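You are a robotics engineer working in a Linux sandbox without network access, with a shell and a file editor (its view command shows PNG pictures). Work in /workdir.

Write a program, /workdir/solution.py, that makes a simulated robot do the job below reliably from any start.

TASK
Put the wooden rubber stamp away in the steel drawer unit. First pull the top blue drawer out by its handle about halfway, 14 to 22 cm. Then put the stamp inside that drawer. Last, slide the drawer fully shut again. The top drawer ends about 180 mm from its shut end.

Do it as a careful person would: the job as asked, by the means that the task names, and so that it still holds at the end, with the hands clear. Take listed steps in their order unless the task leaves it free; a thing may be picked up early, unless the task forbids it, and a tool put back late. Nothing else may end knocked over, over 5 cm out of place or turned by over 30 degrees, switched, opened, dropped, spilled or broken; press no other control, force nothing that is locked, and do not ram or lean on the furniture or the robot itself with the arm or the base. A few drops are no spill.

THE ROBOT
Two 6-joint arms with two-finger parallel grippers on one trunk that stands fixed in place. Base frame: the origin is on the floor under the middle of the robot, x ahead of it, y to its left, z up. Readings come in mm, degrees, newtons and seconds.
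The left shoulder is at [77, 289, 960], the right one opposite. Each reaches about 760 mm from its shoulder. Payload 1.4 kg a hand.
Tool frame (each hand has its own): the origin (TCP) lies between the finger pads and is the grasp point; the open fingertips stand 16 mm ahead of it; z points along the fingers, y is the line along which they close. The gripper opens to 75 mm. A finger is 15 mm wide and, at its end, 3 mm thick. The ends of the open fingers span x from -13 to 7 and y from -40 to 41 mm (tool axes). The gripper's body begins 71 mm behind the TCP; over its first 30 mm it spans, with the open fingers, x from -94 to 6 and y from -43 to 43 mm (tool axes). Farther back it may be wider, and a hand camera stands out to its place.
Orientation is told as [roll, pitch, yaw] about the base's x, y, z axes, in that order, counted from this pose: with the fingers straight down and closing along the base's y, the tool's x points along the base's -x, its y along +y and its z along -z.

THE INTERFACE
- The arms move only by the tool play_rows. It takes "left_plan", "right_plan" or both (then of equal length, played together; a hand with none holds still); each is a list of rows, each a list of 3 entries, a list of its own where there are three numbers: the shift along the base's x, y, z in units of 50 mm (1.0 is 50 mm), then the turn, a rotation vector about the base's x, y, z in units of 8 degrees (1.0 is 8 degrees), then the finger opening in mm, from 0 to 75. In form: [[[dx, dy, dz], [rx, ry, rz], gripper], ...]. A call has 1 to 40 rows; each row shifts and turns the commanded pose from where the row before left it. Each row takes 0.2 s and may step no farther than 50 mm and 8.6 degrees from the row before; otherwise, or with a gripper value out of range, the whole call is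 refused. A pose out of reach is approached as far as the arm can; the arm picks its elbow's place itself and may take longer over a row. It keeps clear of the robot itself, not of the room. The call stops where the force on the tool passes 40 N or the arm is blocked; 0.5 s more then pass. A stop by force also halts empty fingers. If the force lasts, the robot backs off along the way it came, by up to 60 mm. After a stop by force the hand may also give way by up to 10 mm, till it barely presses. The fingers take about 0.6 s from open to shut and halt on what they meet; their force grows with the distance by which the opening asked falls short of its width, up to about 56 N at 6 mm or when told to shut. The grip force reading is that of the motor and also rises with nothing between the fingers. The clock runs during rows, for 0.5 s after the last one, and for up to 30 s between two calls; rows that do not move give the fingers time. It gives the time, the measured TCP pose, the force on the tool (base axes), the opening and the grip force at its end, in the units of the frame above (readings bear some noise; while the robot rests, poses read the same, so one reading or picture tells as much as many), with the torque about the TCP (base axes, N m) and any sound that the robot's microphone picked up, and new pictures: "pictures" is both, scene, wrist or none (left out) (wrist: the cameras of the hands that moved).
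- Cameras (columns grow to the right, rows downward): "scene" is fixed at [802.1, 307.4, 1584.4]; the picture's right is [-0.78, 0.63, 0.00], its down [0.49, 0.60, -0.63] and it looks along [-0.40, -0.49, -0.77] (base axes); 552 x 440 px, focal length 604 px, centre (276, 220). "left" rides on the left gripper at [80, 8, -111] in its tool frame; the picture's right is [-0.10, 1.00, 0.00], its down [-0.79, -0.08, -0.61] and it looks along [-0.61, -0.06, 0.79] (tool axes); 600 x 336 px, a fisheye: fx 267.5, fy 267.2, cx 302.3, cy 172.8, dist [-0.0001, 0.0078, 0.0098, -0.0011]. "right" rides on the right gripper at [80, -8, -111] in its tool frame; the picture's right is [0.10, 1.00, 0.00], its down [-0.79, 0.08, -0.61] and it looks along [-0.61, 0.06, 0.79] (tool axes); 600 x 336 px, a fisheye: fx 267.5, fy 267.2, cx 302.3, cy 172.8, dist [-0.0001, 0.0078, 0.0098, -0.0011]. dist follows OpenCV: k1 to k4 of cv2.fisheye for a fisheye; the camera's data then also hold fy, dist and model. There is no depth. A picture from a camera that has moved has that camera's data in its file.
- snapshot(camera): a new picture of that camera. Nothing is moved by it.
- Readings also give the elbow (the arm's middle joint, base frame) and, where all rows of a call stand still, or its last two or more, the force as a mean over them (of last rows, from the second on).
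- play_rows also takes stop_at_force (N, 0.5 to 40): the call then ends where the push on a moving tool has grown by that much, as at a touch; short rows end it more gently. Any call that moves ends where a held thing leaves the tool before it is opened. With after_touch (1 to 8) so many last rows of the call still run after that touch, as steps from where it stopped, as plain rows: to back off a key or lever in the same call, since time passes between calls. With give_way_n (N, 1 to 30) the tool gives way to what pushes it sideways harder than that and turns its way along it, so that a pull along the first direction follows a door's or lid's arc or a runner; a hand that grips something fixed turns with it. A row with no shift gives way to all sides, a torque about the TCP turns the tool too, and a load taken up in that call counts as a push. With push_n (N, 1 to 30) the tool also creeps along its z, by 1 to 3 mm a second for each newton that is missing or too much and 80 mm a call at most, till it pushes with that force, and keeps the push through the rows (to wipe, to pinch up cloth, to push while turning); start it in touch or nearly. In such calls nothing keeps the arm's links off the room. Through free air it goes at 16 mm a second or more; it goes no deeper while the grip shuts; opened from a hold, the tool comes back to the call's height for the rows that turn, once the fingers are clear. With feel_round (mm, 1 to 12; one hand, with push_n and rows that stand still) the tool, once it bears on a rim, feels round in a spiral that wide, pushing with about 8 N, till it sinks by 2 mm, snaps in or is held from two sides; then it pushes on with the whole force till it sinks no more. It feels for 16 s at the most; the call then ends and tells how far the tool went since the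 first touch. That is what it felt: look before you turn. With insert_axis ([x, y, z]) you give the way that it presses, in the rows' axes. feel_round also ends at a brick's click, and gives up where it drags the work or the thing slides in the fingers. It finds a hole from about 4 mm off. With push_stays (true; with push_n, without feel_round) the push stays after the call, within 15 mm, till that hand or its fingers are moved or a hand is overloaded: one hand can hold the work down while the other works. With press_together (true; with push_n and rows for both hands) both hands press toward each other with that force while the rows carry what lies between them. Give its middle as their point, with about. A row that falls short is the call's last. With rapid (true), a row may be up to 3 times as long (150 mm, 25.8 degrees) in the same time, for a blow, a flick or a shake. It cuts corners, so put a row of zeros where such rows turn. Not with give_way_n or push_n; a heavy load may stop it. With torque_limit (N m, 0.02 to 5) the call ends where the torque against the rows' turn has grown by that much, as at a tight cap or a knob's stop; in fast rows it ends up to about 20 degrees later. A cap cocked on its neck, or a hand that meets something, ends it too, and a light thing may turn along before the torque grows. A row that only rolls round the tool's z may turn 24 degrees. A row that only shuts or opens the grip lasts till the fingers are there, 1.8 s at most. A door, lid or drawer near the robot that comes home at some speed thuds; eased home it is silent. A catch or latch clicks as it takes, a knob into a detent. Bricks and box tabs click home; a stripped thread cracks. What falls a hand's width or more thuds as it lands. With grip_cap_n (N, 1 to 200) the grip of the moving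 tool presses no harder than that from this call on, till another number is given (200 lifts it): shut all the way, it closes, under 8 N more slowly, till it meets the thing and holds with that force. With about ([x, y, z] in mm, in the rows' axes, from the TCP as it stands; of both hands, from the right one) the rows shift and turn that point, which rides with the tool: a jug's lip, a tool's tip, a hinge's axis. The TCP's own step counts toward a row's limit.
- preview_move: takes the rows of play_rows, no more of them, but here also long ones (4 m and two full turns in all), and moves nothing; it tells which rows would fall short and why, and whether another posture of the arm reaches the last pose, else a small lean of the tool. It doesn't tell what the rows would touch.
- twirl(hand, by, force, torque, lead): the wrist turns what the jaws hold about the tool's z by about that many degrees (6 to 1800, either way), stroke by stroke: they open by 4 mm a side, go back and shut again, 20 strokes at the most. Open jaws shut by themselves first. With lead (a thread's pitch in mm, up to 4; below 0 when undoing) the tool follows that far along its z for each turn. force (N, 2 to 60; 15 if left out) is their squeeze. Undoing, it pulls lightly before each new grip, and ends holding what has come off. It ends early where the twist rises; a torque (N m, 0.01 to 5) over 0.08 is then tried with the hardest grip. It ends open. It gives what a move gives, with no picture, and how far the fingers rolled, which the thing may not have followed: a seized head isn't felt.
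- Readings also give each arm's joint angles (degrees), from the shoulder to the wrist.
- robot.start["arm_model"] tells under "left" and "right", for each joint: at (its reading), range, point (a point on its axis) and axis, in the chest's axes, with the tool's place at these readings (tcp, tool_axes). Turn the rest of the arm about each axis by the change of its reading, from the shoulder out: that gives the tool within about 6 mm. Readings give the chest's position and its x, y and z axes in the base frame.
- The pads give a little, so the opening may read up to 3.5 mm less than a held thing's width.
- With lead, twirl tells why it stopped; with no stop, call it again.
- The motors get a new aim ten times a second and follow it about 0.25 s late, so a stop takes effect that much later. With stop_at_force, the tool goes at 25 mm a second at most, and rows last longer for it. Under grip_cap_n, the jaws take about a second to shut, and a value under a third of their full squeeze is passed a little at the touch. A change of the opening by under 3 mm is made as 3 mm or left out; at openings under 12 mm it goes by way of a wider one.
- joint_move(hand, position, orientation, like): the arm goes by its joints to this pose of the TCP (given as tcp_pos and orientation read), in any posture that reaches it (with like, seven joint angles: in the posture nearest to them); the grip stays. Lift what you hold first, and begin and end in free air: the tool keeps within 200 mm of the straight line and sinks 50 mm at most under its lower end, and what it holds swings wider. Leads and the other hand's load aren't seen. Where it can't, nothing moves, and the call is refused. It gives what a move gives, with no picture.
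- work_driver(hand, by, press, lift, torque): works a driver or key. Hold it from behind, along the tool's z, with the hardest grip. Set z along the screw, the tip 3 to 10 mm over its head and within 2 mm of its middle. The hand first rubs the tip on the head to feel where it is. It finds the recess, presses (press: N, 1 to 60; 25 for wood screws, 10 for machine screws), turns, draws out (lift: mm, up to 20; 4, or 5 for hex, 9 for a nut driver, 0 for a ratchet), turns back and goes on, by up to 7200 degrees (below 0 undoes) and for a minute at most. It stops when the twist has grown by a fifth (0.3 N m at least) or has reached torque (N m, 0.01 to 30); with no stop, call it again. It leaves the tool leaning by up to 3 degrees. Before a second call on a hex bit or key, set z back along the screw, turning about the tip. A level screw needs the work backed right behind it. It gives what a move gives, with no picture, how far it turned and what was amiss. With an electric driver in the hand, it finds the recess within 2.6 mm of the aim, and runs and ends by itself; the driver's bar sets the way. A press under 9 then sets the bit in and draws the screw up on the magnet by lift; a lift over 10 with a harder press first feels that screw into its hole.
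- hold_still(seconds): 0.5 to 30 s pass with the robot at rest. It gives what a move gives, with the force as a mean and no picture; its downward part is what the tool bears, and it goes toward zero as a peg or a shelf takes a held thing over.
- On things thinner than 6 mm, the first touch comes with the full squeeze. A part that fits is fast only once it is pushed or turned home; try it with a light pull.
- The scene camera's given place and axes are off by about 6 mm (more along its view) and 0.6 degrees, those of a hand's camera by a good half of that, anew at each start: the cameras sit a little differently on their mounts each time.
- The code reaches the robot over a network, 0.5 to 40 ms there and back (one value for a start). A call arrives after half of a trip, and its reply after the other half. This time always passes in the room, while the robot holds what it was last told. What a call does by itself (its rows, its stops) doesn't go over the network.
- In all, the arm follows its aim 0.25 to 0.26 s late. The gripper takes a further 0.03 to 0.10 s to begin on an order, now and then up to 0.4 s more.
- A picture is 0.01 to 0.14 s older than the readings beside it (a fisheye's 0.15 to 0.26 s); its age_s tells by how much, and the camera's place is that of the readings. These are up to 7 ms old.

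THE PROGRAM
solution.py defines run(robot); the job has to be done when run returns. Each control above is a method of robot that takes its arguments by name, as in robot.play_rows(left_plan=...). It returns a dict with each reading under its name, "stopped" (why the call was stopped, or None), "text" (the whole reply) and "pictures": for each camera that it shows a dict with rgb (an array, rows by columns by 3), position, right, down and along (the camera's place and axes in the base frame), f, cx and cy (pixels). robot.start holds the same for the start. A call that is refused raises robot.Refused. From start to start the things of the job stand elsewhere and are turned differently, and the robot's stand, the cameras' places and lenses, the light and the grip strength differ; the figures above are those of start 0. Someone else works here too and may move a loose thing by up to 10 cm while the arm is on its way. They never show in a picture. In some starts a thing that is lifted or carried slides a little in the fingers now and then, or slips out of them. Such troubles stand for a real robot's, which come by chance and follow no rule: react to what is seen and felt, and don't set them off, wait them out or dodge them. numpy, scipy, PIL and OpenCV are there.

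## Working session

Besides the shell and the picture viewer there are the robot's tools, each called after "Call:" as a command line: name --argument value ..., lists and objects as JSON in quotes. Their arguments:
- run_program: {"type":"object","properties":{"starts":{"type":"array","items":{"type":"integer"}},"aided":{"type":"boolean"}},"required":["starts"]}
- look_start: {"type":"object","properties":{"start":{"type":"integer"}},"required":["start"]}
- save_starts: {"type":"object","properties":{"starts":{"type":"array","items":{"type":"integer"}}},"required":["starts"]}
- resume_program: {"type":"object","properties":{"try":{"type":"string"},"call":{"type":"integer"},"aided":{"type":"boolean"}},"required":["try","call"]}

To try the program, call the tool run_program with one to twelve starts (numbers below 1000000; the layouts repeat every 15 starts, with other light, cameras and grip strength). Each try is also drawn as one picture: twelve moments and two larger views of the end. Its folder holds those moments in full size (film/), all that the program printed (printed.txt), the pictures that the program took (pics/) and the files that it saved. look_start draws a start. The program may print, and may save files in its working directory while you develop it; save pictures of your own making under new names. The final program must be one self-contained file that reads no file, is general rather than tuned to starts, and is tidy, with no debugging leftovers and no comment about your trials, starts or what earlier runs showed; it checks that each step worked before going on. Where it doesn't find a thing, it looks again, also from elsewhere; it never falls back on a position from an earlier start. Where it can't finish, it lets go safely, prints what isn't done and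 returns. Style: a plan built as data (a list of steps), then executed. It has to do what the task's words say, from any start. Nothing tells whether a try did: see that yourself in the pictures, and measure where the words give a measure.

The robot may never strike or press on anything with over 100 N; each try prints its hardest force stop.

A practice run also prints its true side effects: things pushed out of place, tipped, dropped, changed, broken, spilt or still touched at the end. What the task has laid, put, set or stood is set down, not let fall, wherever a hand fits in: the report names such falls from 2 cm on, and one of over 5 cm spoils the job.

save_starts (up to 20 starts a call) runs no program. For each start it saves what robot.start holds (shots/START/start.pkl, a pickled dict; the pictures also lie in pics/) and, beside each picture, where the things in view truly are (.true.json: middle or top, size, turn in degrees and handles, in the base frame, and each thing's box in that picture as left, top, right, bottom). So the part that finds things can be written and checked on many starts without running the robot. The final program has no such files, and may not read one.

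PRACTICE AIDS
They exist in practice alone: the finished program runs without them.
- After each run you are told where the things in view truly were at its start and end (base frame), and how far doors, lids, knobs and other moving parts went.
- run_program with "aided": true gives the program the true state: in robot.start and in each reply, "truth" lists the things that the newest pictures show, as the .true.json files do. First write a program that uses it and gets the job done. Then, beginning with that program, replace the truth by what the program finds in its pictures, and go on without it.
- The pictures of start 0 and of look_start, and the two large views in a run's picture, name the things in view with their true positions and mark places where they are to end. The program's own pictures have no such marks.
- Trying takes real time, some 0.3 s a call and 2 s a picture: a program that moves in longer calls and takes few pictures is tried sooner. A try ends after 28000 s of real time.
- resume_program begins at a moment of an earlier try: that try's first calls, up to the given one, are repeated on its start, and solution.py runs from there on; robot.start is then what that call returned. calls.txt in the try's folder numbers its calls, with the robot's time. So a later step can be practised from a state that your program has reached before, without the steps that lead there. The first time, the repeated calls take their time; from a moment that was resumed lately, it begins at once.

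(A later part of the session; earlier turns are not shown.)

```bash
cd /workdir && cat src/c_unit.py src/d_search.py
```

```text
# ---------------------------------------------------------------- finding the drawer unit

LIGHT, BLUE, STEEL = range(3)


def unit_edges():
    """The unit's visible edges: (from, to, inner side, colour map, seen face, unseen face, moves)."""
    none, edges = np.zeros(3), []

    def rectangle(middle, one, two, face, kind, moves):
        for across, along in ((one, two), (-one, two), (two, one), (-two, one)):
            edges.append((middle + across - along, middle + across + along, -unit(across), kind, face, none, moves))

    def outline(corners, moves, skipped):
        middle, half = (corners[0] + corners[1]) / 2, (corners[1] - corners[0]) / 2
        for seen, unseen in itertools.permutations((EX, -EX, EY, -EY, EZ, -EZ), 2):
            if seen @ unseen == 0 and not any(max(seen @ face, unseen @ face) > 0 for face in skipped):
                at, along = middle + (seen + unseen) * half, np.cross(seen, unseen) * half
                edges.append((at - along, at + along, -unseen, BLUE, seen, unseen, moves))

    rectangle(np.array([(SLAB_FRONT + SLAB_BACK) / 2, 0, TOP_Z]), EX * (SLAB_FRONT - SLAB_BACK) / 2,
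              EY * SLAB_HALF, EZ, LIGHT, False)
    lip = np.array([SLAB_FRONT, 0, SLAB_Z])
    edges.append((lip - EY * FRONT_HALF, lip + EY * FRONT_HALF, EZ, LIGHT, EX, none, False))
    rim = np.array([FRONT_U, 0, PANEL_TOP])
    edges.append((rim - EY * FRONT_HALF, rim + EY * FRONT_HALF, -EX, LIGHT, unit(EX), -EZ, True))
    outline(unit_boxes(0)[2], True, [-EZ])
    outline(unit_boxes(0)[3], False, [EZ])
    for label_z, bar_z in ((LABEL_Z, BAR_Z), (MID_LABEL_Z, MID_BAR_Z), (LOW_LABEL_Z, LOW_BAR_Z)):
        moves = bar_z == BAR_Z
        rectangle(np.array([FRONT_U, 0, label_z]), EY * LABEL_HALF_V, EZ * LABEL_HALF_Z, EX, LIGHT, moves)
        bars = [((0, 12 - BAR_HALF, bar_z), (0, BAR_HALF - 12, bar_z))]
        bars += [((FRONT_U + 6, v, bar_z), (-12, v, bar_z)) for v in (-BAR_HALF, BAR_HALF)]
        for ends in np.array(bars, float):
            edges += [(*ends, none, STEEL, none, none, moves), (*ends[::-1], none, STEEL, none, none, moves)]
    return edges


class EdgePoints:
    """Points along the unit's edges that a view shows, with their pixels and inward normals."""

    def __init__(self, view, camera, opening, spacing):
        parts = []
        for start, end, inner, kind, seen, unseen, moves in unit_edges():
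            if moves and kind == LIGHT and unseen.any() and opening < 40:
                continue
            start, end = start + EX * opening * moves, end + EX * opening * moves
            sight = unit(camera.p - (start + end) / 2)
            if (seen.any() and sight @ seen < 0.04) or (unseen.any() and sight @ unseen > 0):
                continue
            length = np.linalg.norm(end - start)
            shares = (np.arange(60) + 0.5) / 60
            line = start + shares[:, None] * (end - start)
            pixels = view.pixels(camera, line)
            run = np.r_[0, np.cumsum(np.minimum(np.linalg.norm(np.diff(pixels, axis=0), axis=1), 60))]
            count = int(np.clip(run[-1] / spacing, 2, 60))
            points = start + np.interp((np.arange(count) + 0.5) / count * run[-1], run, shares)[:, None] * (end - start)
            along = np.tile((end - start) / length, (count, 1))
            inward = np.tile(inner, (count, 1))
            if kind == STEEL:
                inward = unit(np.cross(along, points - camera.p))
                points = points - BAR_RADIUS * inward
            parts.append(np.c_[points, along, inward, np.full(count, kind), np.full(count, moves)])
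        table = np.vstack(parts) if parts else np.zeros((0, 11))
        points = table[:, :3]
        pixels = view.pixels(camera, points)
        keep = view.shows(pixels) & ((points - camera.p) @ camera.R[:, 2] > 10)
        for low, high in unit_boxes(opening) + well_walls(opening) + [well_floor(opening)]:
            keep &= ray_box(camera.p, points - camera.p, low + 0.5, high - 0.5)[0] > 1
        table = table[keep]
        self.points, self.pixels = points[keep], pixels[keep]
        self.kind, self.moves = table[:, 9].astype(int), table[:, 10] > 0
        along = unit(view.pixels(camera, self.points + table[:, 3:6]) - self.pixels)
        inward = view.pixels(camera, self.points + table[:, 6:9]) - self.pixels
        across = along[:, ::-1] * (1, -1)
        self.normals = across * np.sign((across * inward).sum(1))[:, None]


class Match(collections.namedtuple("Match", "camera opening fitting moves")):
    """A fit's result: for each edge point, how well it fits (0 to 1) and whether it is on the top drawer."""

    def score(self, points=slice(None)):
        """The number of points that fit, times their share."""
        return self.fitting[points].sum() ** 2 / max(len(self.fitting[points]), 1)

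    def share(self, points=slice(None)):
        return self.fitting[points].sum() / max(len(self.fitting[points]), 1)

    def places_camera(self):
        return self.score() > 18 and self.share() > 0.4

    def measures_opening(self):
        parts = (self.moves, ~self.moves)
        return self.places_camera() and all(self.score(part) > 3 and self.share(part) > 0.25 for part in parts)


class UnitFit:
    """Fits the camera's pose in the unit's frame, and the drawer's opening, to the edges in a view."""

    def __init__(self, view):
        self.view = view
        self.maps = np.dstack([view.light / 0.35, np.clip(view.blue_green, -0.1, 0.35) / 0.25,
                               -np.clip(view.green_red + 0.5 * view.blue_green, 0, 0.6) / 0.25])
        self.slopes = {}

    def _slopes(self, blur):
        """Column and row slopes of each map, scaled so that a clear step gives about one."""
        if blur not in self.slopes:
            smooth = cv2.GaussianBlur(self.maps, (0, 0), blur) * (2.5 * (blur ** 2 + 1) ** 0.5)
            inside = cv2.erode(self.view.usable, np.ones((3, 3), np.uint8))[..., None]
            self.slopes[blur] = [cv2.Sobel(smooth, cv2.CV_32F, *order, scale=1 / 8) * inside
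                                 for order in ((1, 0), (0, 1))]
        return self.slopes[blur]

    def _response(self, edges, pixels, blur):
        """How clearly the expected step shows at pixels (..., points, 2)."""
        index = np.arange(len(edges.kind))
        across, down = (sample(slope, pixels)[..., index, edges.kind] for slope in self._slopes(blur))
        normal_x, normal_y = edges.normals.T
        return across * normal_x + down * normal_y - 0.5 * np.abs(across * normal_y - down * normal_x)

    def _pivot(self, camera):
        return camera.p if self.view.mount is None else (camera @ self.view.mount.inverse()).p

    def _shifted_pixels(self, edges, camera, steps):
        """Pixels of the edge points for each of many steps of (shift, turn, opening)."""
        pivot, turns = self._pivot(camera), turn(steps[:, 3:6])
        places = turns @ (camera.p - pivot) + pivot + steps[:, :3]
        points = edges.points + (steps[:, 6:] * edges.moves)[..., None] * EX
        return self.view.project((points - places[:, None]) @ (turns @ camera.R))

    def _offset(self, camera, opening, guess):
        return np.r_[self._pivot(camera) - self._pivot(guess[0]), turn_between(guess[0].R, camera.R), opening - guess[1]]

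    def search(self, guess, spread, seed):
        """A random search that narrows in on the best match, from blurred maps to sharp ones."""
        random = np.random.default_rng(seed)
        camera, opening = guess
        scatter = np.diag(spread ** 2)
        for blur in (7, 7, 5, 5, 3, 3, 2, 2)[2 * (seed % 3):]:
            edges = EdgePoints(self.view, camera, opening, 12)
            if len(edges.kind) < 10:
                break
            steps = random.multivariate_normal(np.zeros(7), scatter, 700)
            steps[0] = 0
            match = np.tanh(np.maximum(self._response(edges, self._shifted_pixels(edges, camera, steps), blur), 0))
            stray = (((steps + self._offset(camera, opening, guess)) / spread) ** 2).sum(1)
            best = steps[np.argsort(0.002 * stray - match.mean(1))[:25]]
            step = best[:8].mean(0)
            scatter = 0.75 * np.cov(best.T) + 0.15 * scatter
            camera, opening = camera.nudged(step, self._pivot(camera)), opening + step[6]
        return camera, opening

    def matches(self, edges, reach):
        """For each edge point, how far along its normal the picture's edge lies, and how clear it is."""
        offsets = np.arange(-reach, reach + 0.25, 0.5)
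        response = self._response(edges, edges.pixels + offsets[:, None, None] * edges.normals, 1)
        best = (np.tanh(response / 2) * np.exp(-0.5 * (offsets[:, None] / reach) ** 2)).argmax(0)
        index = np.arange(len(best))
        for _ in range(3):
            near = np.clip(best + np.array([[0], [-1], [1]]), 0, len(offsets) - 1)
            best = near[response[near, index].argmax(0), index]
        clear = np.clip((response[best, index] - 0.15) / 0.45, 0, 1) * (np.abs(offsets[best]) < reach)
        return offsets[best], clear

    def polish(self, camera, opening, guess, spread):
        """Least squares on the nearest edges."""
        probes = np.diag([0.5, 0.5, 0.5, 0.002, 0.002, 0.002, 0.5])
        for reach in (6, 5, 4, 3, 3, 3):
            edges = EdgePoints(self.view, camera, opening, 6)
            if len(edges.kind) < 10:
                return Match(camera, opening, 0.0 * edges.kind, edges.moves)
            offsets, clear = self.matches(edges, reach)
            moved = self._shifted_pixels(edges, camera, probes) - edges.pixels
            slopes = (moved * edges.normals).sum(-1).T / np.diag(probes)
            step = np.zeros(7)
            for _ in range(4):
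                weights = 0.3 * clear / (1 + ((offsets - slopes @ step) / (reach / 3)) ** 2) ** 2
                system = (slopes.T * weights) @ slopes + np.diag(spread ** -2.0)
                pull = slopes.T @ (weights * offsets) - self._offset(camera, opening, guess) / spread ** 2
                step = np.linalg.solve(system, pull)
            camera, opening = camera.nudged(step, self._pivot(camera)), opening + step[6]
        return Match(camera, opening, clear * np.exp(-0.5 * ((offsets - slopes @ step) / 1.2) ** 2), edges.moves)

    def scan(self, camera):
        """The opening at which the top drawer's edges show best from this camera pose."""
        def clearness(opening):
            edges = EdgePoints(self.view, camera, opening, 12)
            return np.tanh(np.maximum(self._response(edges, edges.pixels, 2), 0)) @ edges.moves

        return max(np.arange(0, 280, 4.0), key=clearness)

    def solve(self, camera, opening, shift, degrees, slide, tries=3):
        """The best fit near a guess that may be off by about `shift`, `degrees` and `slide`."""
        guess, spread = (camera, opening), np.r_[[shift] * 3, [np.radians(degrees)] * 3, max(slide, 0.01)]
        starts = [guess] + [self.search(guess, spread, seed) for seed in range(tries)]
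        return max((self.polish(*start, guess, spread) for start in starts), key=Match.score)


def face_evidence(view, pixels):
    """How well pixels go with the unit's blue front, its grey top and its grey sides."""
    light, blue_red, blue_green, green_red = (
        sample(layer, pixels) for layer in (view.light, view.blue_red, view.blue_green, view.green_red))
    blue = (blue_red > 0.4) & (blue_green > 0.12) & (green_red > 0.45 * blue_green)
    green = (green_red > 0.1) & (blue_green < -0.04)
    red = green_red < -0.15
    bright = ~blue & ~green & ~red & (light > np.log(100))
    front = 3.0 * blue - 2.0 * green - 1.0 * bright - 1.0 * red
    top = 0.7 * bright + 0.7 * red - 2.0 * green - 3.0 * blue
    side = -0.5 * green - 0.3 * bright - 0.5 * red
    return np.stack([front, side, top], -1)


def rough_unit_poses(views, count):
    """The floor poses of the unit that explain the colours of the views best."""
    low, high = box((SLAB_BACK, FRONT_U), (-SLAB_HALF, SLAB_HALF), (FRONTS_BOTTOM, TOP_Z))
    probes = []
    for view in views:
        rows, columns = np.mgrid[5:view.usable.shape[0]:13, 5:view.usable.shape[1]:13]
        pixels = np.stack([columns.ravel(), rows.ravel()], -1).astype(float)
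        pixels = pixels[view.shows(pixels)]
        probes.append((view.camera.p, view.rays(pixels) @ view.camera.R.T, face_evidence(view, pixels)))

    def scores(places, yaw):
        total, axes = np.zeros(len(places)), turn(yaw * EZ)
        for origin, rays, evidence in probes:
            origins = ((origin - places) @ axes).astype(np.float32)[:, None]
            local = (rays @ axes).astype(np.float32)
            depth, face = ray_box(origins, local, low.astype(np.float32), high.astype(np.float32))
            face = np.where((face == 0) & (local[:, 0] > 0), 1, face)
            total += (evidence[np.arange(len(rays)), face] * np.isfinite(depth)).sum(1)
        return total

    def best_place(xs, ys, yaw):
        places = np.array(list(itertools.product(xs, ys, [0.0])))
        total = scores(places, yaw)
        return total.max(), *places[total.argmax(), :2], yaw

    coarse = sorted((best_place(np.arange(100, 750, 45.0), np.arange(-540, 550, 45.0), yaw)
                     for yaw in np.radians(np.arange(60, 301, 15))), reverse=True)
    near = np.arange(-36, 37, 9.0)
    fine = [max(best_place(x + near, y + near, yaw + more) for more in np.radians(np.arange(-9, 10, 3)))
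            for _, x, y, yaw in coarse[:count]]
    return [floor_pose(*found[1:]) for found in sorted(fine, reverse=True)]


def surveyed_unit(sightings):
    """The unit's floor pose from (view, camera pose in the unit's frame, weight) sightings."""
    def misfit(x, y, yaw):
        place, errors = floor_pose(x, y, yaw), []
        for view, camera, weight in sightings:
            seen = place @ camera
            if view.mount is None:
                errors += [(seen.p - view.camera.p) / 9, turn_between(view.camera.R, seen.R) / np.radians(0.6)]
            else:
                errors += [((seen @ view.mount.inverse()).p - view.tool.p) / 7,
                           turn_between(view.camera.R, seen.R) / np.radians(2.5)]
            errors[-2:] = [weight * error for error in errors[-2:]]
        return np.concatenate(errors)

    view, camera, _ = max(sightings, key=lambda sighting: sighting[2])
    first = view.camera @ camera.inverse()
    middle = first((0, 0, BAR_Z))
    guess = (middle[0], middle[1], np.arctan2(first.R[1, 0], first.R[0, 0]))
    return floor_pose(*least_squares(lambda numbers: misfit(*numbers), guess, loss="soft_l1", x_scale=(5, 5, 0.01)).x)


def find_unit(views):
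    """The unit's floor pose and the sightings that show it, or None where no view shows it clearly."""
    fits = [UnitFit(view) for view in views]
    for place in rough_unit_poses(views, 3):
        for shift, degrees in ((22, 4), (10, 3)):
            sightings = []
            for fit in fits:
                view = fit.view
                match = fit.solve(place.inverse() @ view.camera, 0, shift, degrees, 0, tries=6)
                count, edges = match.fitting.sum(), EdgePoints(view, match.camera, 0, 6)
                if count > 60 and match.share() > 0.5 and (edges.kind != LIGHT).sum() > 25:
                    sightings.append((view, match.camera, min(1.0, count / 200)))
            if not sightings:
                break
            place = surveyed_unit(sightings)
        if any(weight > 0.6 for _, _, weight in sightings):
            return place, sightings
    return None
```

```bash
cd /workdir && cat src/e_stamp.py src/f_clutter.py src/g_arm.py
```

```text
# ---------------------------------------------------------------- finding the stamp

def ring(radius, z, count=16):
    angles = np.arange(count) * 2 * np.pi / count
    return np.stack([radius * np.cos(angles), radius * np.sin(angles), np.full(count, float(z))], -1)


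def brick(half_x, ys, zs):
    return np.array(list(itertools.product((-half_x, half_x), ys, zs)), float)


# The stamp's parts, each as the corners of a convex body. The origin is the middle of the knob,
# z points up the grip and x along the block. All but the label and the rubber die are of wood.
KNOB = np.vstack([ring(KNOB_RADIUS * np.cos(up), KNOB_RADIUS * np.sin(up), 20)
                  for up in np.radians(range(-30, 91, 15))] + [ring(6.5, -25)])
NECK = np.vstack([ring(8.5, -44), ring(6.5, -25)])
BLOCK = brick(31, (-13.5, 13.5), (-57, -44))
LABEL = brick(26.5, (13.5,), (-57, -47))
DIE = brick(29, (-12, 12), (-62, -57))
STAMP_POINTS = np.vstack([KNOB, NECK, BLOCK, DIE])
STAMP_FOOTPRINT = np.vstack([BLOCK, [(0, 0, 0), (0, 0, -28), (0, 0, -56)]])
STAMP_MIDDLE = np.array([0.0, 0.0, -28.0])
RESTS = [("standing", np.eye(3))] + [(kind, turn_deg(axis, side * degrees)) for side in (1, -1)
                                     for kind, axis, degrees in (("on its side", EX, 87), ("on its end", EY, 72))]


def wood_share(view):
    """Per pixel, from 0 to 1: how much it has the colour of the stamp's wood."""
    warm, yellow = -view.green_red, -view.blue_green
    wooden = (warm > 0.35 * yellow) & (warm < 1.45 * yellow) & (warm < 0.5) & (yellow < 0.72)
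    return (np.clip((warm + yellow - 0.13) / 0.34, 0, 1) * wooden).astype(np.float32)


class StampFit:
    """Matches the stamp's outline with one patch of wood colour in a view."""

    def __init__(self, view, camera, wood, patch, seen):
        self.view, self.camera = view, camera
        rows, columns = np.nonzero(patch)
        self.middle = np.array([columns.mean(), rows.mean()])
        margin = int(1.2 * np.sqrt(len(rows))) + 6
        self.corner = np.maximum([columns.min() - margin, rows.min() - margin], 0)
        window = np.s_[self.corner[1]:rows.max() + margin, self.corner[0]:columns.max() + margin]
        self.zoom = int(np.clip(90 / np.sqrt(len(rows)), 1, 4))
        self.wood, self.seen = (cv2.resize(layer[window].astype(np.float32), None, fx=self.zoom, fy=self.zoom)
                                for layer in (wood * cv2.dilate(patch, np.ones((5, 5), np.uint8)), seen))
        self.wood *= self.seen
        self.area = self.wood.sum()

    def outline(self, stamp):
        """Where wood would show with the stamp at this pose; the parts are painted from far to near."""
        _, side, height = stamp.inverse()(self.camera.p)
        grip, block = [(KNOB, 1), (NECK, 1)], [(BLOCK, 1)] + ([(LABEL, 0)] if side > LABEL[0, 1] else [])
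        parts = grip + block + [(DIE, 0)] if height < BLOCK[0, 2] else block + grip
        drawn = np.zeros(self.wood.shape, np.uint8)
        for corners, wooden in parts:
            pixels = (self.view.pixels(self.camera, stamp(corners)) - self.corner + 0.5) * self.zoom - 0.5
            cv2.fillConvexPoly(drawn, cv2.convexHull(np.round(pixels * 8).astype(np.int32)), wooden, cv2.LINE_8, 3)
        return drawn > 0

    def overlap(self, stamp):
        drawn = self.outline(stamp)
        common = self.wood[drawn].sum()
        return common / (self.seen[drawn].sum() + self.area - common + 1e-6)

    def share_seen(self, stamp):
        return float(sample(self.seen, (self.view.pixels(self.camera, stamp(STAMP_POINTS)) - self.corner) * self.zoom).mean())

    def resting(self, support_z, rest, yaw):
        """The stamp at rest on a level surface, with its middle under the middle of the patch."""
        axes = turn(yaw * EZ) @ rest
        middle = axes @ STAMP_MIDDLE
        height = support_z - (STAMP_POINTS @ axes.T)[:, 2].min() + middle[2]
        ray = self.camera.R @ self.view.rays(self.middle)
        return Pose(self.camera.p + ray * (height - self.camera.p[2]) / min(ray[2], -1e-3) - middle, axes)

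    def refine(self, stamp, moves, costs=None):
        """Pattern search along `moves` (rows of shift and turn); `costs` hold it near where it began."""
        costs = np.zeros(len(moves)) if costs is None else np.asarray(costs)

        def score(amounts):
            return self.overlap(stamp.nudged(amounts @ moves, stamp.p)) - costs @ amounts ** 2

        amounts = np.zeros(len(moves))
        best = score(amounts)
        for size in (2, 1, 0.5, 0.25, 0.12):
            for _ in range(8):
                before = best
                for step in size * np.vstack([np.eye(len(moves)), -np.eye(len(moves))]):
                    tried = score(amounts + step)
                    if tried > best:
                        best, amounts = tried, amounts + step
                if best <= before:
                    break
        return stamp.nudged(amounts @ moves, stamp.p), best

    def at_rest(self, support_z):
        """The best pose at rest on a surface: (overlap, kind of rest, pose)."""
        sight = self.camera.R @ self.view.rays(self.middle)
        moves = np.array([[3, 0, 0, 0, 0, 0], [0, 3, 0, 0, 0, 0], [0, 0, 0, 0, 0, 0.15], [*(3 * sight), 0, 0, 0]])
        found = []
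        for kind, rest in RESTS:
            guesses = [self.resting(support_z, rest, yaw) for yaw in np.radians(range(0, 360, 20))]
            for guess in sorted(guesses, key=self.overlap)[-2:]:
                stamp, overlap = self.refine(guess, moves, (0, 0, 0, 0.004))
                found.append((overlap, kind, stamp))
        return max(found, key=lambda fit: fit[0])


def wood_patches(view, camera):
    """A StampFit for each of the larger patches of wood colour in a view."""
    wood = wood_share(view)
    mask = cv2.morphologyEx(((wood > 0.5) & (view.usable > 0)).astype(np.uint8), cv2.MORPH_OPEN, np.ones((2, 2)))
    robot = (view.light < np.log(75)) & (np.abs(view.blue_red) < 0.2) & (view.mount is None)
    seen = (view.usable > 0) & ~(cv2.morphologyEx(robot.astype(np.uint8), cv2.MORPH_OPEN, np.ones((7, 7))) > 0)
    count, labels, stats, _ = cv2.connectedComponentsWithStats(cv2.dilate(mask, np.ones((5, 5), np.uint8)))
    patches = [mask * (labels == label) for label in 1 + np.argsort(-stats[1:, cv2.CC_STAT_AREA])[:8]]
    return [StampFit(view, camera, wood, patch, seen) for patch in patches if patch.sum() >= 60]


StampSighting = collections.namedtuple("StampSighting", "pose rest in_drawer overlap share_seen distance")


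def find_stamp(view, camera, opening):
    """The stamp at rest on the unit's top or in its drawer, or None."""
    supports = [(False, TOP_Z, box((SLAB_BACK, SLAB_FRONT + 15), (-SLAB_HALF - 15, SLAB_HALF + 15), (0, 2000)))]
    if opening > 60:
        supports.append((True, FLOOR_Z, box((WELL_BACK + opening, WELL_FRONT + opening), (-WELL_HALF, WELL_HALF), (0, 2000))))
    found = []
    for fit in wood_patches(view, camera):
        for in_drawer, support_z, region in supports:
            guess = fit.resting(support_z, np.eye(3), 0.0)
            if box_distance(guess.p, *region) > 40 or fit.overlap(guess) < 0.15:
                continue
            overlap, rest, stamp = fit.at_rest(support_z)
            middle = stamp(STAMP_MIDDLE)
            hidden = any(ray_box(camera.p, middle - camera.p, *part)[0] < 1 for part in unit_boxes(opening)[1:3])
            if overlap > 0.55 and not hidden and box_distance(middle, *region) < 0:
                found.append(StampSighting(stamp, rest, in_drawer, overlap, fit.share_seen(stamp),
                                           np.linalg.norm(stamp.p - camera.p)))
    return max(found, key=lambda sighting: sighting.overlap * min(1, sighting.share_seen + 0.3), default=None)


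def follow_stamp(view, camera, guess):
    """The stamp's pose near where it is expected, whether it rests or is held, and the overlap with the picture."""
    wood, near = wood_share(view), np.zeros(view.usable.shape, np.uint8)
    cv2.fillConvexPoly(near, cv2.convexHull(view.pixels(camera, guess(STAMP_POINTS)).astype(np.int32)), 1)
    patch = (wood > 0.5) * view.usable * cv2.dilate(near, np.ones((51, 51), np.uint8))
    if patch.sum() < 200:
        return guess, 0.0
    across = unit(np.cross(guess.p - camera.p, camera.R[:, 1]))
    shifts = np.array([across, unit(np.cross(across, guess.p - camera.p)), unit(guess.p - camera.p)])
    moves = np.block([[3 * shifts, np.zeros((3, 3))], [np.zeros((3, 3)), 0.1 * guess.R.T]])
    return StampFit(view, camera, wood, patch, view.usable).refine(guess, moves, (0, 0, 0.004, 0.003, 0.003, 0.001))


# ---------------------------------------------------------------- other things on the unit and in the drawer

def plane_grid(us, vs):
    return np.stack(np.meshgrid(us, vs, [0.0], indexing="ij"), -1)[:, :, 0]


class Clutter:
    """Gathers where the red tray and the spray bottle stand on the unit's top."""

    def __init__(self):
        self.grid = plane_grid(np.arange(SLAB_BACK, SLAB_FRONT, 6), np.arange(-SLAB_HALF, SLAB_HALF, 6))
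        self.tray = np.zeros(self.grid.shape[:2], bool)
        self.bottle_votes = np.zeros(self.grid.shape[:2], np.float32)

    def add(self, view, camera):
        if camera.p[2] < TOP_Z + 140:
            return
        warm, yellow = -view.green_red, -view.blue_green
        red = (warm > 0.45) & (yellow < 0.35 * warm)
        orange = (warm > 0.35) & (yellow > 0.55) & (yellow > 0.6 * warm)
        white = (np.abs(view.blue_red) < 0.3) & (np.abs(view.blue_green) < 0.12) & (view.light > np.log(90))
        cold = view.green_red > 0.13

        def share(mask, heights):
            pixels = view.pixels(camera, self.grid[:, :, None] + np.outer(TOP_Z + np.array(heights), EZ))
            return sample((mask & (view.usable > 0)).astype(np.float32), pixels).mean(-1)

        columns = (share(red, (6, 25, 45, 64)) > 0.9).astype(np.uint8)
        self.tray &= share(white, (0, 6, 25)) < 0.9
        self.tray |= cv2.morphologyEx(columns, cv2.MORPH_OPEN, np.ones((4, 4))) > 0
        body = (130, 150, 170, 190)
        collar = share(cv2.dilate(orange.astype(np.uint8), np.ones((3, 3))) > 0, (212, 218, 224))
        votes = collar * share(white, body) - share(cold | red, body + (218, 255))
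        self.bottle_votes += cv2.GaussianBlur(votes.astype(np.float32), (0, 0), 1.0)

    def boxes(self, cautious=False):
        """Boxes round the things; `cautious` allows for a bottle not yet seen, level with the tray."""
        found = []
        if self.tray.any():
            cells = self.grid[self.tray]
            found.append((cells.min(0) + (-12, -12, TOP_Z), cells.max(0) + (12, 12, TOP_Z + 72)))
        if self.bottle_votes.max() > 0.4:
            middle = self.grid.reshape(-1, 3)[self.bottle_votes.argmax()]
            found.append((middle + (-65, -50, TOP_Z), middle + (65, 50, TOP_Z + 275)))
        elif cautious and found:
            found.append(box((SLAB_BACK, found[0][1][0] - 40), (-SLAB_HALF, SLAB_HALF), (TOP_Z, TOP_Z + 275)))
        return found


class DrawerFloor:
    """Gathers which parts of the drawer's floor are bare, in the frame of the shut drawer."""

    CELL = 2.0

    def __init__(self):
        self.us = np.arange(WELL_FRONT - 230, WELL_FRONT, self.CELL)
        self.vs = np.arange(-WELL_HALF, WELL_HALF, self.CELL)
        self.marks = np.zeros((len(self.us), len(self.vs)), np.float32)
        self.seen = np.zeros(self.marks.shape, bool)

    def add(self, view, camera, opening):
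        points = plane_grid(self.us + opening, self.vs) + FLOOR_Z * EZ
        pixels = view.pixels(camera, points)
        seen = view.shows(pixels)
        for part in unit_boxes(opening)[1:3] + well_walls(opening):
            seen &= ray_box(camera.p, points - camera.p, *part)[0] > 1
        seen = cv2.erode(seen.astype(np.uint8), np.ones((9, 9)), borderValue=0) > 0
        light = sample(view.light, pixels)
        detail = np.abs(cv2.GaussianBlur(light, (0, 0), 0.8) - cv2.GaussianBlur(light, (0, 0), 2.0))
        marks = np.clip(detail / 0.02 - 0.75, 0, 1) * (sample(wood_share(view), pixels) < 0.2)
        self.marks = np.where(seen & ~self.seen, marks, self.marks)
        self.seen |= seen

    def crowding(self, points):
        """From 0 to 1: how much lies at or near points on the floor."""
        crowd = cv2.GaussianBlur(np.where(self.seen, self.marks, 0.08).astype(np.float32), (0, 0), 10 / self.CELL)
        return sample(crowd, (points[..., 1::-1] - (self.vs[0], self.us[0])) / self.CELL)


# ---------------------------------------------------------------- the arms

class Arm:
    """Closed-form kinematics. Angles: heading, shoulder, elbow, wrist pitch, wrist yaw, roll."""

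    def __init__(self, start, hand):
        model = start["arm_model"][hand]
        chest = Pose(start["chest position"], np.array(start["chest axes"]).T)
        base, shoulder, _, elbow, wrist, on_yaw, on_roll = chest(model["point"])
        tool = chest @ Pose(model["tcp"], np.array(model["tool_axes"]).T)
        yaw_axis = chest.R @ model["axis"][5]
        centre = on_roll + tool.R[:, 2] * ((on_yaw - on_roll) @ tool.R[:, 2])
        centre = on_yaw + yaw_axis * ((centre - on_yaw) @ yaw_axis)
        self.base = np.array([base[0], base[1], shoulder[2]])
        self.lead = np.linalg.norm((shoulder - base)[:2])
        self.upper, self.fore, self.neck = (np.linalg.norm(link) for link in
                                            (elbow - shoulder, wrist - elbow, centre - wrist))
        self.crank = np.radians(model["at"][3]) - np.arccos(unit(elbow - shoulder) @ unit(wrist - elbow))
        self.centre = tool.inverse()(centre)
        limits = np.radians(model["range"])[[0, 1, 3, 4, 5, 6]]
        limits[0] = np.radians((-140, 140))
        limits[2, 0] = self.crank
        limits[4] -= limits[4].mean()
        self.limits = limits

    def solve(self, places, axes):
        """Joint angles for tool poses, and the degrees left to the nearest joint limit (below 0: no reach)."""
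        centre = places + axes @ self.centre - self.base
        heading = np.arctan2(centre[..., 1], centre[..., 0])
        ahead, aside = self._plane(heading)
        x, z = axes[..., 0], axes[..., 2]
        pitch = np.arctan2((z * ahead).sum(-1), z[..., 2]) % (2 * np.pi)
        out = (centre * ahead).sum(-1) - self.lead - self.neck * np.sin(pitch)
        up = centre[..., 2] - self.neck * np.cos(pitch)
        cosine = (out ** 2 + up ** 2 - self.upper ** 2 - self.fore ** 2) / (2 * self.upper * self.fore)
        bend = np.arccos(np.clip(cosine, -1, 1))
        shoulder = np.arctan2(out, up) - np.arctan2(self.fore * np.sin(bend), self.upper + self.fore * np.cos(bend))
        elbow = bend + self.crank
        crest = self._along(ahead, pitch - np.pi / 2)
        angles = np.stack([heading, shoulder, elbow, pitch - shoulder - elbow,
                           np.arcsin(np.clip((z * aside).sum(-1), -1, 1)),
                           np.arctan2(-(x * np.cross(z, crest)).sum(-1), -(x * crest).sum(-1))], -1)
        return angles, np.where(cosine < 1, self.slack(angles), -90 * cosine)

    def slack(self, angles):
        room = np.degrees(np.minimum(angles - self.limits[:, 0], self.limits[:, 1] - angles))
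        return (room * (1, 1, 0.5, 1, 1, 1)).min(-1)

    @staticmethod
    def _plane(heading):
        ahead = np.stack([np.cos(heading), np.sin(heading), 0 * heading], -1)
        return ahead, np.cross(EZ, ahead)

    @staticmethod
    def _along(ahead, angle):
        return np.sin(angle)[..., None] * ahead + np.cos(angle)[..., None] * EZ

    def forward(self, angles):
        """The tool's places and axes, and the arm's links as spheres (centres, radii)."""
        heading, shoulder, elbow, wrist, yaw, roll = np.moveaxis(angles, -1, 0)
        ahead, aside = self._plane(heading)
        at_shoulder = self.base + self.lead * ahead
        at_elbow = at_shoulder + self.upper * self._along(ahead, shoulder)
        at_wrist = at_elbow + self.fore * self._along(ahead, shoulder + elbow - self.crank)
        pitch = shoulder + elbow + wrist
        neck, crest = self._along(ahead, pitch), self._along(ahead, pitch - np.pi / 2)
        centre = at_wrist + self.neck * neck
        z = np.cos(yaw)[..., None] * neck + np.sin(yaw)[..., None] * aside
        x = -np.cos(roll)[..., None] * crest - np.sin(roll)[..., None] * np.cross(z, crest)
        axes = np.stack([x, np.cross(z, x), z], -1)
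        forearm = at_elbow + 60 * self._along(ahead, shoulder + elbow - np.pi / 2)
        links = [(at_shoulder + share * (at_elbow - at_shoulder), 28) for share in (0.45, 0.7)]
        links += [(forearm + share * (at_wrist - forearm), 28) for share in (0.2, 0.4, 0.6, 0.8)]
        links += [(at_elbow, 42), (forearm, 40), (at_wrist, 40)]
        links += [(centre + crest * out, 31) for out in (45, 62, 78)]
        links += [(centre + z * down, 30) for down in (-22, 0, 25, 50, 68)]
        return (centre - axes @ self.centre, axes,
                np.stack([link[0] for link in links], -2), np.array([link[1] for link in links], float))


def gripper_spheres(width, held=None):
    """The gripper, its camera and a held stamp as spheres in the tool frame (centres, radii)."""
    parts = [(90, 0, -116, 19), (60, 0, -116, 7), (30, 0, -116, 7)]
    for side in (1, -1):
        parts += [(x, side * (width / 2 + 18), -62, 8) for x in (3, -28, -56, -84)]
        parts += [(-30, side * (width / 2 + 8), -35, 7), (-3, side * (width / 2 + 2), 0, 7)]
        parts += [(x, side * 36, z, 7) for x in (0, -44, -87) for z in (-78, -94)]
    if held is not None:
        parts += [(*held((x, 0, -48)), 15) for x in (-19, 0, 19)]
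    parts = np.array(parts, float)
    return parts[:, :3], parts[:, 3]


def eased(rows):
    """Shares of a way, one for each row, that begin and end gently; `rows` is its length at full speed."""
    ramp = [speed for speed in (0.35, 0.7) if rows > 2 * speed + 0.5]
    speeds = np.array(ramp + [1.0] * max(int(np.ceil(rows - 2 * sum(ramp))), 0 if ramp else 1) + ramp[::-1])
    return np.cumsum(speeds) / speeds.sum()
```

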